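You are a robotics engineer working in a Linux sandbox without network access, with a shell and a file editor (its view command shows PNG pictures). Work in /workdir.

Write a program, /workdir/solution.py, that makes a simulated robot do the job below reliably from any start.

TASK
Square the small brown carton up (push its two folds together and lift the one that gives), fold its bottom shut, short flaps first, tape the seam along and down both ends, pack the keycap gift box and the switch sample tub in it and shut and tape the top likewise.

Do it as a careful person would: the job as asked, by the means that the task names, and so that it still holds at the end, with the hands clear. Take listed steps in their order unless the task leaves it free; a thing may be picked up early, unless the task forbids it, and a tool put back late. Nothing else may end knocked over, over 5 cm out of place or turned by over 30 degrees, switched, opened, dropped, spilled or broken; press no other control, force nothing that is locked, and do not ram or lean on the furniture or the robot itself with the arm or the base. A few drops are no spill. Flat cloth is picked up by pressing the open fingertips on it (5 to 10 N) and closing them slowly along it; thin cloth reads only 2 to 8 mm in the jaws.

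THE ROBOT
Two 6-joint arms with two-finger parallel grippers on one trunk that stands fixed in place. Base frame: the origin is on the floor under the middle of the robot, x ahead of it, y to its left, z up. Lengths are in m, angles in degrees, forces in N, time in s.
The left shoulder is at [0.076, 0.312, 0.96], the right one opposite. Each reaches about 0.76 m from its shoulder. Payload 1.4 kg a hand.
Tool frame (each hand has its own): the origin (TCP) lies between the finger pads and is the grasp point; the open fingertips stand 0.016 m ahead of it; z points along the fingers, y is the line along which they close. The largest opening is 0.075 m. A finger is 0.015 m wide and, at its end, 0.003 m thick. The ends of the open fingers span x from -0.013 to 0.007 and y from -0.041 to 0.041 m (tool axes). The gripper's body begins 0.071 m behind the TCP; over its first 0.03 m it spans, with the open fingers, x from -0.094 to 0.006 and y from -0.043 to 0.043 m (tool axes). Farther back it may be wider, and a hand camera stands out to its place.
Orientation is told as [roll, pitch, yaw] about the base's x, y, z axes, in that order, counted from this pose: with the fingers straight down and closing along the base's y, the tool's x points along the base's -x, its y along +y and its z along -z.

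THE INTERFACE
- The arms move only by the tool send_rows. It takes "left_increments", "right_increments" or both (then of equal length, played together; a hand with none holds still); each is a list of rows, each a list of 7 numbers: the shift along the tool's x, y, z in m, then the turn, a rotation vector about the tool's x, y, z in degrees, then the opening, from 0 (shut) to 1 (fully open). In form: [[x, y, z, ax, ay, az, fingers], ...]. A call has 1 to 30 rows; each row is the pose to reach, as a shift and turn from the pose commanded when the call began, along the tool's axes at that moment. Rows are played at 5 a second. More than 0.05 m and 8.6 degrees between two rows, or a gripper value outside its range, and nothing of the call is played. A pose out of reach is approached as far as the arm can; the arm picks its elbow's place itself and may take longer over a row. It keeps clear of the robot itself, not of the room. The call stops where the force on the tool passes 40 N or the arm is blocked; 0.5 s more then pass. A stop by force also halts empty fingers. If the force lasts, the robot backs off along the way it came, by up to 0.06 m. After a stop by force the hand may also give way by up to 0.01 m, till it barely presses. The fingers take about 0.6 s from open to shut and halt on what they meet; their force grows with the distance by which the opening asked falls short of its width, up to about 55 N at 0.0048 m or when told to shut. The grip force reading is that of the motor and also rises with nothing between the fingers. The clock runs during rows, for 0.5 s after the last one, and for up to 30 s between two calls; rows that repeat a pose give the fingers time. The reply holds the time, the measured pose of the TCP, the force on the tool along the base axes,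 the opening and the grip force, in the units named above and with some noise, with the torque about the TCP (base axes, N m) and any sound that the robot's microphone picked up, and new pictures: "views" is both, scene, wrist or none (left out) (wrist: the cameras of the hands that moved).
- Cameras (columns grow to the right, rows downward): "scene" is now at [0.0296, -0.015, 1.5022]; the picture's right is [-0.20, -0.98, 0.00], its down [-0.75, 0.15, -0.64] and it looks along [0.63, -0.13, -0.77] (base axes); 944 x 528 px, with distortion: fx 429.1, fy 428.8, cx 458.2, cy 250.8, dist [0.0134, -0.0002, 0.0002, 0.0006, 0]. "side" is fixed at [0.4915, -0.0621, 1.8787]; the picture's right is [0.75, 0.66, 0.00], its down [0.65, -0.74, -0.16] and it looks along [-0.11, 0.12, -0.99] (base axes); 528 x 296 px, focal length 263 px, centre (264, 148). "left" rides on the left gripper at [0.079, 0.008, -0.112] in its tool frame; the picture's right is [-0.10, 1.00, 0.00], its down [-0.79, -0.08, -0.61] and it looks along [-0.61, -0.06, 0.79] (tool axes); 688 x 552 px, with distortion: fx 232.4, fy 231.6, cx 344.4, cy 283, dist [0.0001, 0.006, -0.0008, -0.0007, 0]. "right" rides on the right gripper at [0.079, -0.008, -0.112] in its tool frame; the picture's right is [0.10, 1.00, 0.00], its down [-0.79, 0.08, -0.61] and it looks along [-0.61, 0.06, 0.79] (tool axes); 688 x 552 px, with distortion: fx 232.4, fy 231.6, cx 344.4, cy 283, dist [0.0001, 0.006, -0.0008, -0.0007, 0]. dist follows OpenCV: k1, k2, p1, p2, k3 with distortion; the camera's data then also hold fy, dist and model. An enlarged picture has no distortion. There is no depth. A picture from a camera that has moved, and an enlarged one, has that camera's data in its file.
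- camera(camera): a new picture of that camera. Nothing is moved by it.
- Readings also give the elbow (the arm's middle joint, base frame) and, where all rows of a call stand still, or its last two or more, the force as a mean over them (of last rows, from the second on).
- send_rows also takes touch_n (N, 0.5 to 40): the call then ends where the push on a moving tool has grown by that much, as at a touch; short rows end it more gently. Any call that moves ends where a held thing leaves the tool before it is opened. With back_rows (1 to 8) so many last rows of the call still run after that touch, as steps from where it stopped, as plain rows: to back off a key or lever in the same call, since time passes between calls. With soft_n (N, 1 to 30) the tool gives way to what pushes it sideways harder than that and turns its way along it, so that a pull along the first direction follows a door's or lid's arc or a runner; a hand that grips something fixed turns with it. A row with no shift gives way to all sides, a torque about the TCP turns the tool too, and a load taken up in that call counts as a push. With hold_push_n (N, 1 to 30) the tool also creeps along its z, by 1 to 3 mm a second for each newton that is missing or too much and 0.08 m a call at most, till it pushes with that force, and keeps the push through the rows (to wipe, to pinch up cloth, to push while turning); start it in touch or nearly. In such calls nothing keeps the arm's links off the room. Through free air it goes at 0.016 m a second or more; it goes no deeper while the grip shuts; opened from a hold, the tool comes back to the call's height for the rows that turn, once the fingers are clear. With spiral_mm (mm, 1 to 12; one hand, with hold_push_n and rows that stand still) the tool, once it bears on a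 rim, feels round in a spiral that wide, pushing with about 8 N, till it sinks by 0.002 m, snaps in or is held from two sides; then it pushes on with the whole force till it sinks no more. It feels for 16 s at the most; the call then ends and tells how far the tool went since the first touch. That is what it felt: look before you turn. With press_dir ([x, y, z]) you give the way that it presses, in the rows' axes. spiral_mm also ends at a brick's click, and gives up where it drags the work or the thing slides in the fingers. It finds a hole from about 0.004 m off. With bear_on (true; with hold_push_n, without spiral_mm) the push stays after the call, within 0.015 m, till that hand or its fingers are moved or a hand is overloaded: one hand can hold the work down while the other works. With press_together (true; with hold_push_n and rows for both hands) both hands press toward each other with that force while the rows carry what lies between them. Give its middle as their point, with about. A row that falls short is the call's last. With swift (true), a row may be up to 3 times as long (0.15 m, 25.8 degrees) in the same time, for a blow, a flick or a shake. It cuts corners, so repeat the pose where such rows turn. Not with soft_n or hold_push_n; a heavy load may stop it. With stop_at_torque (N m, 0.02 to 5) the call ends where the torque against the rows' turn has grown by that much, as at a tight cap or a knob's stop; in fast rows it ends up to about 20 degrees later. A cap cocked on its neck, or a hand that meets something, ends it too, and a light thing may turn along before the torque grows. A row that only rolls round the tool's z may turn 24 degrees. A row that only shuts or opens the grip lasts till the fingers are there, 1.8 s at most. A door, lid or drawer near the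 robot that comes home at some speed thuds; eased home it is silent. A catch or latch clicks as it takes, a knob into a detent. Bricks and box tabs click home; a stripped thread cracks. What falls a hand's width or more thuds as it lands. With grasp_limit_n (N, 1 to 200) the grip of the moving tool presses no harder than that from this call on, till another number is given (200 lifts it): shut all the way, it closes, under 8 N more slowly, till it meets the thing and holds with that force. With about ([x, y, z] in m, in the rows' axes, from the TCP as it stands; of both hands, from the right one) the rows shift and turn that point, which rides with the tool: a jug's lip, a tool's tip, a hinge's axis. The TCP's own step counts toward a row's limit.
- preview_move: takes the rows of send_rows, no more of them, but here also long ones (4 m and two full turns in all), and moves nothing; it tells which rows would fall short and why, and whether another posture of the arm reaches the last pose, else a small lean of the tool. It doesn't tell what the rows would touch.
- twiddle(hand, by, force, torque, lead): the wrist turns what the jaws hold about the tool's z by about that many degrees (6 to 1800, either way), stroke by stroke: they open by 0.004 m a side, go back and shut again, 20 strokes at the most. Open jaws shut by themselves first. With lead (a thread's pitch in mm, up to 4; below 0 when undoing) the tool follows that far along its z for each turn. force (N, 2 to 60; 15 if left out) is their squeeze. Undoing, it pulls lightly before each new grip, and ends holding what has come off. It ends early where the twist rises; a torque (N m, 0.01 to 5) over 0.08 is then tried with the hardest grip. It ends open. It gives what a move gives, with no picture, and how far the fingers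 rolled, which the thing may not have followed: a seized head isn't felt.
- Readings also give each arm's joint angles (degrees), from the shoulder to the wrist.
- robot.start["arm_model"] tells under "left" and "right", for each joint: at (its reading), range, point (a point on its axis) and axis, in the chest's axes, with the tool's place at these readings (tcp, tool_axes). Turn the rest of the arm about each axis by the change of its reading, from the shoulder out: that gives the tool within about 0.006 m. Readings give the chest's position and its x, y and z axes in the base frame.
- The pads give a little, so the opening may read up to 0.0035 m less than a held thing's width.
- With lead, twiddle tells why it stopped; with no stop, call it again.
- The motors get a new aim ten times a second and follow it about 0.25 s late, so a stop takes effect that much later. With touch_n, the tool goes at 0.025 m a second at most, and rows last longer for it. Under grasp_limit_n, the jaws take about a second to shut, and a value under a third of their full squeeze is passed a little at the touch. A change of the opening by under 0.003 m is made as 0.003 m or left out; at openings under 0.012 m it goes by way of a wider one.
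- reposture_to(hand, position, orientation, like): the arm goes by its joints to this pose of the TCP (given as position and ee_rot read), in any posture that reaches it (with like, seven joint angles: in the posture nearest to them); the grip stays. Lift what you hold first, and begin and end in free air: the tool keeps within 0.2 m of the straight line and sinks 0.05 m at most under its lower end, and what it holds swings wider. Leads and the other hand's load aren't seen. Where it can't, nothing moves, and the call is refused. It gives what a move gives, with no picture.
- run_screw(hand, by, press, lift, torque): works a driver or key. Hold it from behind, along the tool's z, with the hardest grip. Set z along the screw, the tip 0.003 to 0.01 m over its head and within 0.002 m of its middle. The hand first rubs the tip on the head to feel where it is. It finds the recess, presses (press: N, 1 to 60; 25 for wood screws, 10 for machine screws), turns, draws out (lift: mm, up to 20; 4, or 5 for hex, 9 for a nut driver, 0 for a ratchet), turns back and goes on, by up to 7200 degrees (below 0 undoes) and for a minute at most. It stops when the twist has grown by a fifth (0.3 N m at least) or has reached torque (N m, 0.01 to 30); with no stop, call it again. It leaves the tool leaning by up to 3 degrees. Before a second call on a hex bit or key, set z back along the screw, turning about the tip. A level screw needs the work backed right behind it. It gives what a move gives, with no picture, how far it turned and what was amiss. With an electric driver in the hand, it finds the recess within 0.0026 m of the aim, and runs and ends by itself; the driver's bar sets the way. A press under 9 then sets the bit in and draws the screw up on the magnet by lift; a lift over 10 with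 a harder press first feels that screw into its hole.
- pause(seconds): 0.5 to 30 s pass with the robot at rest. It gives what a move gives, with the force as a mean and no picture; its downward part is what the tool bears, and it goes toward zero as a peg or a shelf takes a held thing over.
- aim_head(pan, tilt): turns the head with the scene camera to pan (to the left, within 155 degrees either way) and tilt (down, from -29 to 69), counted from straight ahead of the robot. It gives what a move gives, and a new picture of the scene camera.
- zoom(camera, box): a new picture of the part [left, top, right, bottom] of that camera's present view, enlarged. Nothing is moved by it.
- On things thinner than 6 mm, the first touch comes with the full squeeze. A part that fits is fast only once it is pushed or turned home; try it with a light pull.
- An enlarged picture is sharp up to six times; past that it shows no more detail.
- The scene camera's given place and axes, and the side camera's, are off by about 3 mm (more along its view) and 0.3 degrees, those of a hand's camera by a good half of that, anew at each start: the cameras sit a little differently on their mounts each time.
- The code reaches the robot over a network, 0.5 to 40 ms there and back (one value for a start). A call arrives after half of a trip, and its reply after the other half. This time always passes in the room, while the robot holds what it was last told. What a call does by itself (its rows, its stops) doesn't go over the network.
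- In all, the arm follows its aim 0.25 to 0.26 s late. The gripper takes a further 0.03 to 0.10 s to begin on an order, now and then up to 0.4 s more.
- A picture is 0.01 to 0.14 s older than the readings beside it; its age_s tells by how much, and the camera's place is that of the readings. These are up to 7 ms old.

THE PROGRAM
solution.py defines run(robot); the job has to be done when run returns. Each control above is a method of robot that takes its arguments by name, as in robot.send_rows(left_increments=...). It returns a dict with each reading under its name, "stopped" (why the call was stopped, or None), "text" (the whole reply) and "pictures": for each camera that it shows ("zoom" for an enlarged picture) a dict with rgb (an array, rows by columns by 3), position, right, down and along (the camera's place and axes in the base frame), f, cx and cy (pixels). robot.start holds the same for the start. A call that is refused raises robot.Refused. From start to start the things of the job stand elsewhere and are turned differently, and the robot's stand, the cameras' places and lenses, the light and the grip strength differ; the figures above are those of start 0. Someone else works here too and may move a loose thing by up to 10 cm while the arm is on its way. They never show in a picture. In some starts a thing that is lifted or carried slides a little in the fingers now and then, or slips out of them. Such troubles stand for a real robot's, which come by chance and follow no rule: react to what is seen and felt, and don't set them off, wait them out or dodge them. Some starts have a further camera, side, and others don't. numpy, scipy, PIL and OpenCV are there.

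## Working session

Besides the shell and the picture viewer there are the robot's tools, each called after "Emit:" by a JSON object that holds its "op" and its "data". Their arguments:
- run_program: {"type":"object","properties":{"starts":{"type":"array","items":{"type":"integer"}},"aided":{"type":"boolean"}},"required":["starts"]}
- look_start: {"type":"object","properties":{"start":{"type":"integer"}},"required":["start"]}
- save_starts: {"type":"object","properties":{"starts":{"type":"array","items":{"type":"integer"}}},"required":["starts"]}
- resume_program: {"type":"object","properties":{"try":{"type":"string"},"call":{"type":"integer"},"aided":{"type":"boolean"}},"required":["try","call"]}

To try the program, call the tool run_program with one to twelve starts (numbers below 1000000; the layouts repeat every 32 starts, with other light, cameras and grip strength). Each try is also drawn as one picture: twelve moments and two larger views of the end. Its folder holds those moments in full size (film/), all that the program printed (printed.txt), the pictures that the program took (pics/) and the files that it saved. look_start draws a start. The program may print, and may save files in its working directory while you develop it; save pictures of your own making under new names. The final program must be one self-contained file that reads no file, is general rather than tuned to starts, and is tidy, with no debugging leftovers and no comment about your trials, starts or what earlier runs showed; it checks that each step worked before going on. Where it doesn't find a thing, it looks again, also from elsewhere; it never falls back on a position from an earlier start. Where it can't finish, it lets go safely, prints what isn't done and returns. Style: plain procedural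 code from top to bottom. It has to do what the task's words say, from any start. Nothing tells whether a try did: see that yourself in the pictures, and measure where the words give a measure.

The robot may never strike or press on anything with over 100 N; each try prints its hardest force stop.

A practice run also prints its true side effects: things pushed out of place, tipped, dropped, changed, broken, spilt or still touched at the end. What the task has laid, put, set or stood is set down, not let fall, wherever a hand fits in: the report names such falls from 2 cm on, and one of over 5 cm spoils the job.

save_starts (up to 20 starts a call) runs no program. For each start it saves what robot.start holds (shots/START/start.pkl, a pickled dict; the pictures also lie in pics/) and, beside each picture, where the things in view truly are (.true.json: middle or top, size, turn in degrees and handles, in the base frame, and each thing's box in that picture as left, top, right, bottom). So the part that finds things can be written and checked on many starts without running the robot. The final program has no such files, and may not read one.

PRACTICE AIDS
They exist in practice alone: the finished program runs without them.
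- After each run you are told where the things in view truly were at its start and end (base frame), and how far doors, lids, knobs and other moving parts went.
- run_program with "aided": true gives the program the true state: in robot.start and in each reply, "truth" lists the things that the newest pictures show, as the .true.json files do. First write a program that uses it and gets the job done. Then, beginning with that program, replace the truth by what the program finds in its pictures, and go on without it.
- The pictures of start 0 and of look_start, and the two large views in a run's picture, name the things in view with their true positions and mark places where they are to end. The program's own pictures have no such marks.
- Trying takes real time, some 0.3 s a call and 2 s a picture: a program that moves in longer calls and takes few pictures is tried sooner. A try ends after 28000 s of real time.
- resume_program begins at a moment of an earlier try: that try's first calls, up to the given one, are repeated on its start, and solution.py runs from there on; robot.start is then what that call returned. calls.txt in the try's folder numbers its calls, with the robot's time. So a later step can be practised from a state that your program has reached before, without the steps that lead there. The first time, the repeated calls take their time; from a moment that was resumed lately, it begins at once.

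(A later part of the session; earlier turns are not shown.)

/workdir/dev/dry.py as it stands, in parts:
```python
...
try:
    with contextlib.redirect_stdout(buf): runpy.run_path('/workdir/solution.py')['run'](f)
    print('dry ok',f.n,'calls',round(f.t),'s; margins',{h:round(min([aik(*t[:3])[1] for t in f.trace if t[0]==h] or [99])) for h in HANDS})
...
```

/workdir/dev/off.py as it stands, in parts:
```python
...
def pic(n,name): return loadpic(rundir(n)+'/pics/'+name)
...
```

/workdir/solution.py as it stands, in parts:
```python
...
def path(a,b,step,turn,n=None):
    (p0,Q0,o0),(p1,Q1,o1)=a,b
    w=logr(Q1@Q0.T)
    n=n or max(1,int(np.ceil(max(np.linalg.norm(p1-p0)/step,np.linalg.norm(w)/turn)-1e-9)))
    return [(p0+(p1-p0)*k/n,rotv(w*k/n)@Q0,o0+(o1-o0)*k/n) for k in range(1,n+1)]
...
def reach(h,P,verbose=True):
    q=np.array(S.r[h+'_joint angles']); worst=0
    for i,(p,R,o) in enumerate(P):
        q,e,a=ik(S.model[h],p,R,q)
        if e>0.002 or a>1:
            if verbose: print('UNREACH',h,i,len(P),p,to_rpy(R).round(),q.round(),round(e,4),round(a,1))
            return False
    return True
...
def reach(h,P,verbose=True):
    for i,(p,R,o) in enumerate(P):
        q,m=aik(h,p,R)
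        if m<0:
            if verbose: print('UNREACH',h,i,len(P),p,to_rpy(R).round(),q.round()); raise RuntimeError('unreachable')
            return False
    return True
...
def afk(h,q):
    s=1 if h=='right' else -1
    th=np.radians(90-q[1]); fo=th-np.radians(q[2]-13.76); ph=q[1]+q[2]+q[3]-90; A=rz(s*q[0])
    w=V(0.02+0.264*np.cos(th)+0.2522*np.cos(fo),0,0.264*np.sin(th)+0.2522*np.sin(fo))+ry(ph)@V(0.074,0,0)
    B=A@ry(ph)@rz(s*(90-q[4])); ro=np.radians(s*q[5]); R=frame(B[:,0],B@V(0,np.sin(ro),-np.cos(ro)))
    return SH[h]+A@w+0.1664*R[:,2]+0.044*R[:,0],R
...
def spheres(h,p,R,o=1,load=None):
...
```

View /workdir/tmp/m.jpg

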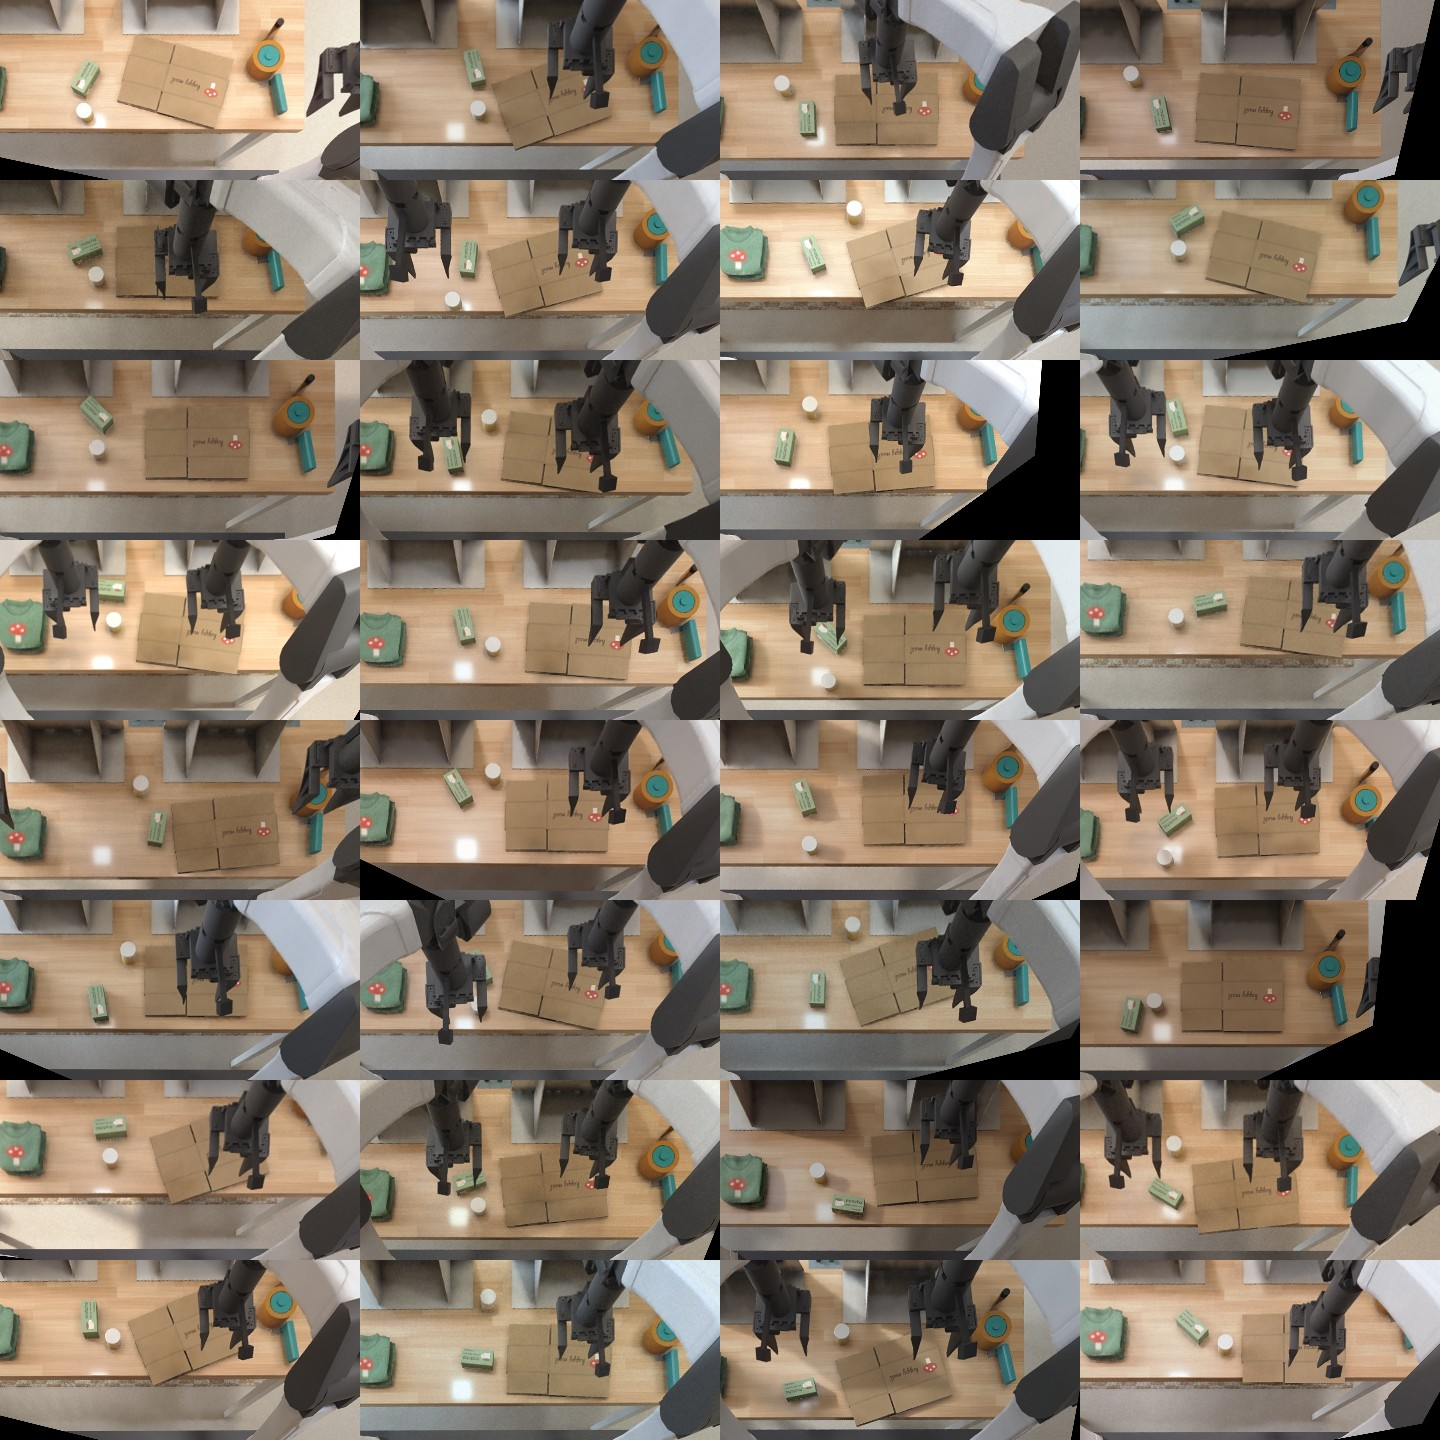

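```bash
mkdir -p /workdir/src; cd /workdir/src; cat > a_base.py <<'E'
"""Squares a flat carton up, tapes its bottom, packs two things in it and tapes its top.

Lengths are in m, angles in degrees, forces in N. All places are those that the scene camera
sees; each arm is first calibrated against that camera. A pose is (position, axes, opening).
"""
from types import SimpleNamespace

import cv2
import numpy as np
from scipy.spatial.transform import Rotation

HANDS = ('left', 'right')
SIDE = {'left': 1, 'right': -1}
UP = np.array([0., 0., 1.])
FINGERS_DOWN = np.diag([-1., 1., -1.])
TABLE = 0.74                    # height of the table top
FREE_DEPTH = 0.345              # from the table's edge to the leaflet stands

# The carton: half spacings of its walls, their height, the flaps' length, the board's thickness.
HALF_LENGTH, HALF_WIDTH, HEIGHT, FLAP, BOARD = 0.1118, 0.0768, 0.101, 0.075, 0.0035
SIZE = {'gift box': (0.11, 0.052, 0.036), 'tub': (0.053, 0.053, 0.042), 'gun': (0.307, 0.125, 0.058)}

# The arms: joint ranges and joint stiffness (N m per degree).
LOW = np.array([-148., -88, 2, -88, 2, -118])
HIGH = np.array([173., 118, 175, 88, 178, 118])
STIFFNESS = np.array([4.5, 4, 4, 0.18, 0.19, 0.18])

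S = SimpleNamespace()           # what is known of the robot and the table


class Trouble(Exception):
    """A step did not do what it should."""


def check(good, complaint):
    if not good:
        raise Trouble(complaint)


# ---------------------------------------------------------------- geometry

def vec(*values):
    return np.array(values, float)


def unit(v):
    return v / np.linalg.norm(v)


def sin(a):
    return np.sin(np.radians(a))


def cos(a):
    return np.cos(np.radians(a))


def rx(a):
    c, s = cos(a), sin(a)
    return np.array([[1, 0, 0], [0, c, -s], [0, s, c]])


def ry(a):
    c, s = cos(a), sin(a)
    return np.array([[c, 0, s], [0, 1, 0], [-s, 0, c]])


def rz(a):
    c, s = cos(a), sin(a)
    return np.array([[c, -s, 0], [s, c, 0], [0, 0, 1]])


def turn_by(rotvec):
    return Rotation.from_rotvec(rotvec, degrees=True).as_matrix()


def turn_of(R):
    return Rotation.from_matrix(R).as_rotvec(degrees=True)


def rpy(roll, pitch, yaw):
    return rz(yaw) @ ry(pitch) @ rx(roll) @ FINGERS_DOWN


def heading(a):
    return vec(cos(a), sin(a), 0)


def bearing(v):
    return np.degrees(np.arctan2(v[1], v[0]))


def wrap(a, period=360):
    return (a + period / 2) % period - period / 2


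def axes(z, x):
    """Axes with this z, and with x as near to the given one as may be."""
    z = unit(z)
    x = unit(x - z * (x @ z))
    return np.column_stack([x, np.cross(z, x), z])


def at(thing, z):
    return vec(thing.x, thing.y, z)


def changed(thing, **values):
    return SimpleNamespace(**{**vars(thing), **values})


# ---------------------------------------------------------------- the arms

def shoulder(hand):
    return vec(0.06, 0.3 * SIDE[hand], 0.96)


def drawn_pose(hand, q):
    """The tool's pose at these joint angles, for an arm that is just as drawn."""
    s = -SIDE[hand]
    upper, fore, pitch = 90 - q[1], 103.76 - q[1] - q[2], q[1] + q[2] + q[3] - 90
    wrist = vec(0.02 + 0.264 * cos(upper) + 0.2522 * cos(fore) + 0.074 * cos(pitch), 0,
                0.264 * sin(upper) + 0.2522 * sin(fore) - 0.074 * sin(pitch))
    B = rz(s * q[0]) @ ry(pitch) @ rz(s * (90 - q[4]))
    R = axes(B[:, 0], B @ vec(0, sin(s * q[5]), -cos(s * q[5])))
    return shoulder(hand) + rz(s * q[0]) @ wrist + R @ vec(0.044, 0, 0.1664), R


def drawn_angles(hand, p, R):
    """The inverse of drawn_pose; a pose too far off gives an elbow angle below its range."""
    s = -SIDE[hand]
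    wrist = p - R @ vec(0.044, 0, 0.1664) - shoulder(hand)
    Q = rz(bearing(wrist)).T @ R
    side = np.degrees(np.arcsin(np.clip(Q[1, 2], -1, 1)))
    pitch = wrap(bearing((Q[0, 2], -Q[2, 2])) - 65) + 65
    a, b = np.hypot(*wrist[:2]) - 0.074 * cos(pitch) - 0.02, wrist[2] + 0.074 * sin(pitch)
    d = np.clip(np.hypot(a, b), 0.02, 0.516)
    q1 = 90 - bearing((a, b)) - np.degrees(np.arccos((0.264**2 + d * d - 0.2522**2) / (0.528 * d)))
    q2 = 193.76 - np.degrees(np.arccos((0.264**2 + 0.2522**2 - d * d) / (0.528 * 0.2522)))
    q2 -= 1000 * max(0, np.hypot(a, b) - d)
    x = (ry(pitch) @ rz(side)).T @ Q[:, 0]
    return vec(s * bearing(wrist), q1, q2, pitch - q1 - q2 + 90, 90 - s * side, s * bearing((-x[2], x[1])))


def pose_at(hand, q):
    """The tool's true pose at these joint readings."""
    p, R = drawn_pose(hand, q + S.error[hand][:6])
    return p + S.error[hand][6:], R


def angles(hand, pose):
    """The joint readings at which the tool truly has this pose."""
    return drawn_angles(hand, pose[0] - S.error[hand][6:], pose[1]) - S.error[hand][:6]


def margin(hand, *poses):
    """Least angle that the poses leave to a joint's end or to the stretched elbow."""
    q = np.array([angles(hand, pose) for pose in poses])
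    return min((q - LOW).min(), (HIGH - q).min(), q[:, 2].min() - 20)


def jacobian(hand, q):
    """Shift (m) and turn (degrees) of the tool for one degree of each joint."""
    p, R = pose_at(hand, q)
    near = [pose_at(hand, q + 0.01 * step) for step in np.eye(6)]
    return 100 * np.column_stack([np.r_[p1 - p, turn_of(R1 @ R.T)] for p1, R1 in near])


def loaded(hand, pose, *loads):
    """What to command so that the soft arm stands at the pose while it exerts (force, point) loads."""
    q = angles(hand, pose)
    wrench = sum(np.r_[np.degrees(force), np.cross(point - pose[0], force)] for force, point in loads)
    return (*pose_at(hand, q + jacobian(hand, q).T @ wrench / STIFFNESS), pose[2])


def fingertips(hand, tip, R, force=np.zeros(3), opening=0):
    """The pose that has the fingertips at tip, pushing with this force."""
    return loaded(hand, (tip - 0.016 * R[:, 2], R, opening), (force, tip))


def leaned(hand, tip, R, spare=12):
    """R, leant away from the shoulder by as little as brings the fingertips well within reach."""
    axis = unit(np.cross(tip - shoulder(hand), UP))

    def reaches(lean):
        Q = turn_by(lean * axis) @ R
        q = angles(hand, (tip - 0.016 * Q[:, 2], Q))
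        return q[2] > 20 + spare and q[3] < HIGH[3] - spare / 2

    if reaches(0):
        return R
    least, most = 0, 60
    for _ in range(9):
        lean = (least + most) / 2
        least, most = (least, lean) if reaches(lean) else (lean, most)
    return turn_by(most * axis) @ R


def shifted(pose, by=0, back=0, opening=None):
    """The pose moved by a vector and drawn back along the fingers."""
    return pose[0] + by - back * pose[1][:, 2], pose[1], pose[2] if opening is None else opening


def reading(hand):
    return np.array(S.reply[hand + '_position']), rpy(*S.reply[hand + '_ee_rot'])


def tool(hand):
    return pose_at(hand, drawn_angles(hand, *reading(hand)))


def tip_of(hand):
    p, R = tool(hand)
    return p + 0.016 * R[:, 2]


def jaws(hand):
    return S.reply[hand + '_opening']


# ---------------------------------------------------------------- moving

def call(control, **arguments):
    try:
        reply = getattr(S.robot, control)(**arguments)
    except S.robot.Refused as refusal:
        raise Trouble(f'{control} was refused: {refusal}')
    if 'left_position' in reply:
        S.reply = reply
    S.heard += reply['text']
    return reply


def aim_of(hand):
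    """The pose last commanded."""
    return (*pose_at(hand, drawn_angles(hand, *S.sent[hand])), S.opening[hand])


def send(rows, **options):
    """Plays rows of poses, as many for each hand."""
    for hand in rows:
        check(margin(hand, *rows[hand]) > -1, f'the {hand} hand cannot reach')
    for first in range(0, len(next(iter(rows.values()))), 30):
        increments = {}
        for hand in rows:
            p0, R0 = S.sent[hand]
            increments[hand + '_increments'] = []
            for pose in rows[hand][first:first + 30]:
                S.sent[hand] = p, R = drawn_pose(hand, angles(hand, pose))
                S.opening[hand] = pose[2]
                row = np.r_[R0.T @ (p - p0), turn_of(R0.T @ R), np.clip(pose[2], 0, 1)]
                increments[hand + '_increments'].append(row.tolist())
        reply = call('send_rows', **increments, **options)
        short = [hand for hand in rows if reply['stopped'] or hand + ' hand out of reach' in reply['text']]
        for hand in short:
            S.sent[hand] = reading(hand)
        check(not short, f"a move fell short ({reply['stopped'] or 'out of reach'})")


def move(ways, step=0.03, turn=7, **options):
    """Moves one hand or both, in step, along straight lines through their lists of poses."""
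    rows = {hand: [] for hand in ways}
    for goals in zip(*ways.values()):
        legs = [((rows[hand] or [aim_of(hand)])[-1], goal) for hand, goal in zip(ways, goals)]
        count = 1 + int(max(max(np.linalg.norm(b[0] - a[0]) / step,
                                np.linalg.norm(turn_of(b[1] @ a[1].T)) / turn) for a, b in legs))
        for hand, (a, b) in zip(ways, legs):
            rows[hand] += [(a[0] + k * (b[0] - a[0]), turn_by(k * turn_of(b[1] @ a[1].T)) @ a[1],
                            a[2] + k * (b[2] - a[2])) for k in np.arange(1, count + 1) / count]
    send(rows, **options)


def set_jaws(hand, opening, **options):
    send({hand: [shifted(aim_of(hand), opening=opening)]}, **options)


def balls(hand, pose):
    """Balls (x, y, z, radius) that stand for the hand, what it holds and the arm."""
    p, R, opening = pose
    half = 0.0375 * opening
    own = [(-0.044, 0, -0.125, 0.036), (0.085, 0, -0.118, 0.02), (0.055, 0, -0.125, 0.01), (0.025, 0, -0.132, 0.01)]
    for s in (-1, 1):
        own += [(-0.003, s * (half + 0.0015), 0.014, 0.002)] + [(x, s * 0.035, -0.086, 0.018) for x in (-0.008, -0.044, -0.08)]
        own += [(x, s * min(0.043, half + 0.003 + 0.02 * k), 0.016 - 0.087 * k, 0)
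                for k in (0.3, 0.6, 1) for x in (0.006, -0.013 - 0.081 * k)]
    own = np.array(own + S.load[hand])
    q = angles(hand, pose)
    fore, pitch = 103.76 - q[1] - q[2], q[1] + q[2] + q[3] - 90
    elbow = vec(0.02 + 0.264 * sin(q[1]), 0, 0.264 * cos(q[1]))
    wrist = elbow + 0.2522 * vec(cos(fore), 0, sin(fore))
    bend = elbow + 0.06 * vec(cos(fore + 76), 0, sin(fore + 76))
    arm = [(*(wrist + ry(pitch) @ vec(0.074, 0, z)), 0.041) for z in (0, 0.05)] + [(*elbow, 0.055)]
    arm += [(*(bend + k * (wrist - bend)), 0.043) for k in np.linspace(0, 1, 7)]
    arm = np.array(arm + [(*(k * elbow), 0.042) for k in (0.5, 0.67, 0.83)])
    return np.vstack([np.c_[p + own[:, :3] @ R.T, own[:, 3]],
                      np.c_[shoulder(hand) + arm[:, :3] @ rz(-SIDE[hand] * q[0]).T, arm[:, 3]]])


def gap_between(a, b):
    return (np.linalg.norm(a[:, None, :3] - b[None, :, :3], axis=2) - a[:, None, 3] - b[None, :, 3]).min()


def gap_to_block(a, middle, yaw, half):
    d = abs((a[:, :3] - middle) @ rz(yaw)) - half
    return (np.linalg.norm(np.maximum(d, 0), axis=1) + np.minimum(d.max(axis=1), 0) - a[:, 3]).min()


def block_of(name):
    """A block (middle, yaw, half size) round one of the things on the table."""
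    thing = S.things[name]
    if name != 'carton':
        return at(thing, TABLE + SIZE[name][2] / 2), thing.yaw, np.array(SIZE[name]) / 2
    corners = np.vstack(carton_faces(thing)) @ rz(thing.yaw)
    return rz(thing.yaw) @ (corners.max(axis=0) + corners.min(axis=0)) / 2, thing.yaw, np.ptp(corners, axis=0) / 2


def blocks(but=()):
    """The table, the leaflet stands, the robot's plate and post, and the loose things."""
    fixed = [(vec(S.edge + 0.5, 0, 0.7), 0, vec(0.5, 2, 0.04)),
             (vec(S.edge + 0.47, 0, 0.87), 0, vec(0.09, 2, 0.135)), (vec(S.edge + 0.45, 0, 0.75), 0, vec(0.105, 2, 0.01)),
             (vec(0, 0, 0.85), 0, vec(0.155, 0.41, 0.043)), (vec(-0.042, 0, 1.3), 0, vec(0.032, 0.032, 0.4))]
    return fixed + [block_of(name) for name in S.things if name not in but]


def other(hand):
    return HANDS[hand == 'left']


def travel(hand, goal, but=()):
    """Takes the hand to the goal by its joints, clear of the room and of the other arm."""
    check(margin(hand, goal) > 0, f'the {hand} hand cannot reach')
    start, obstacles, other_arm = aim_of(hand), blocks(but), balls(other(hand), aim_of(other(hand)))
    ends = [angles(hand, start), angles(hand, goal)]

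    def clearance(pose):
        a = balls(hand, (*pose[:2], max(start[2], goal[2])))
        return min(gap_between(a, other_arm) - 0.02, *(gap_to_block(a, *block) for block in obstacles))

    tight = [(pose[0], clearance(pose) - 0.003) for pose in (start, goal)]

    def free(q0, q1):
        poses = (pose_at(hand, q) for q in np.linspace(q0, q1, int(abs(q1 - q0).max() / 4) + 2)[1:])
        return all(clearance(pose) > min(0.03, *(gap + 0.15 * np.linalg.norm(pose[0] - p) for p, gap in tight))
                   for pose in poses)

    way = ends if free(*ends) else None
    trees, chance = [[ends[0]], [ends[1]]], np.random.default_rng(0)
    for i in range(400):
        if way is not None:
            break
        k = i % 2
        q = ends[k] + (0.3 + 0.01 * i) * (vec(0, -18, 4, 0, 0, 0) + chance.normal(size=6) * vec(10, 12, 15, 15, 12, 8))
        q = np.clip(q, np.maximum(LOW + 6, [-90, -90, 26, -90, 0, -180]), HIGH - 6)
        if free(ends[k], q):
            trees[k].append(q)
            way = next(([ends[k], q, far, ends[1 - k]][::1 - 2 * k] for far in trees[1 - k][:8] if free(q, far)), None)
    check(way is not None, f'there is no free way for the {hand} hand')
    rows = []
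    for q0, q1 in zip(way, way[1:]):
        pace = max(np.linalg.norm((jacobian(hand, q) @ (q1 - q0) / vec(*[0.04] * 3, *[7.5] * 3)).reshape(2, 3), axis=1).max()
                   for q in np.linspace(q0, q1, 5))
        rows += [pose_at(hand, q) for q in np.linspace(q0, q1, int(pace) + 2)[1:]]
    send({hand: [(*pose, np.interp(i, [-1, min(2, len(rows) - 1)], [start[2], goal[2]])) for i, pose in enumerate(rows)]})
    if not S.load[hand] and np.linalg.norm(tool(hand)[0] - goal[0]) > 0.006:
        S.sent[hand] = reading(hand)
        move({hand: [goal]}, step=0.01)


def park(*hands):
    """Takes the hands out of the scene camera's way."""
    for hand in hands:
        goal = vec(0.17, 0.58 * SIDE[hand], 1.03), rpy(0, -10, 65 * SIDE[hand]), S.opening[hand]
        if np.linalg.norm(aim_of(hand)[0] - goal[0]) > 0.03:
            travel(hand, goal)

E
cat > ../tmp/t_survey.py <<'E'

def run(robot):
    S.robot, S.reply, S.heard = robot, robot.start, ''
    S.error = {h: np.zeros(9) for h in HANDS}; S.sent = {h: reading(h) for h in HANDS}; S.opening = {h: 1 for h in HANDS}
    S.load = {h: [] for h in HANDS}; S.things = {}; S.edge = 0.22
    park(*HANDS)
    r = call('aim_head', pan=-10, tilt=58); pic = r['pictures']['scene']
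    import pickle; pickle.dump(r['truth'], open('truth.pkl', 'wb'))
    def zoom(P, half):
        X = P - pic['position']; z = X @ pic['along']; u = pic['cx'] + pic['f'] * (X @ pic['right']) / z; v = pic['cy'] + pic['f'] * (X @ pic['down']) / z
        w = half * pic['f'] / z; h = w * 528 / 944; u = np.clip(u, w, 944 - w); v = np.clip(v, h, 528 - h)
        call('zoom', camera='scene', box=[float(u - w), float(v - h), float(u + w), float(v + h)])
    zoom(vec(0.42, -0.17, 0.74), 0.62)
    T = {t['name']: t for t in r['truth']}
    zoom(np.array(T['small brown carton back wall']['centre']) + vec(0, 0.07, 0), 0.4)
    zoom(np.array(T['switch sample tub']['centre']), 0.27)
    zoom(np.array(T['teal tape gun']['centre']), 0.35)
E
cat a_base.py ../tmp/t_survey.py > ../solution.py; cd ../dev; python3 - <<'E'
import runpy,numpy as np,pickle,sys
sys.path.insert(0,'/workdir/dev'); import lib0
m=runpy.run_path('/workdir/solution.py'); S=m['S']; S.error={h:np.zeros(9) for h in m['HANDS']}; S.load={h:[] for h in m['HANDS']}
rng=np.random.default_rng(0)
for i in range(5):
    h=m['HANDS'][i%2]; q=rng.uniform([-60,-20,30,-60,30,-100],[60,60,150,80,150,100]); p,R=m['drawn_pose'](h,q); p0,R0=lib0.afk(h,q)
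    F=np.array([3.,4,-5]); a=m['loaded'](h,(p,R,0),(F,p+0.01)); b=lib0.loaded(h,p,R,[(F,p+0.01)])
    B=m['balls'](h,(p,R,1)); B0=lib0.spheres(h,p,R)
    print(abs(p-p0).max().round(6),abs(R-R0).max().round(6),abs(m['drawn_angles'](h,p,R)-q).max().round(5),abs(a[0]-b[0]).max().round(6),np.linalg.norm(B[:,None,:3]-B0[None,:,:3],axis=2).min(1).max().round(3))
E
cat > dry1.py <<'E'
import sys,re
s=open('/workdir/dev/dry.py').read().replace("runpy.run_path('/workdir/solution.py')['run'](f)","runpy.run_path('/workdir/solution.py')['run'](f)")
exec(s)
E
for s in 0 3 18 7 21; do python3 dry.py $s 2>&1 | tail -3; done
```

```text
0.0 0.0 0.0 0.0 0.01
0.0 0.0 0.0 0.0 0.01
0.0 0.0 0.0 0.0 0.01
0.0 0.0 0.0 0.0 0.01
0.0 0.0 0.0 0.0 0.01
dry ok 7 calls 5 s; margins {'left': 8, 'right': 5}
dry ok 7 calls 5 s; margins {'left': 7, 'right': 10}
dry ok 7 calls 6 s; margins {'left': 3, 'right': 10}
dry ok 7 calls 5 s; margins {'left': 4, 'right': 10}
    with contextlib.redirect_stdout(buf): runpy.run_path('/workdir/solution.py')['run'](f)
  File "/workdir/solution.py", line 392, in run
 KeyError('teal tape gun')
```

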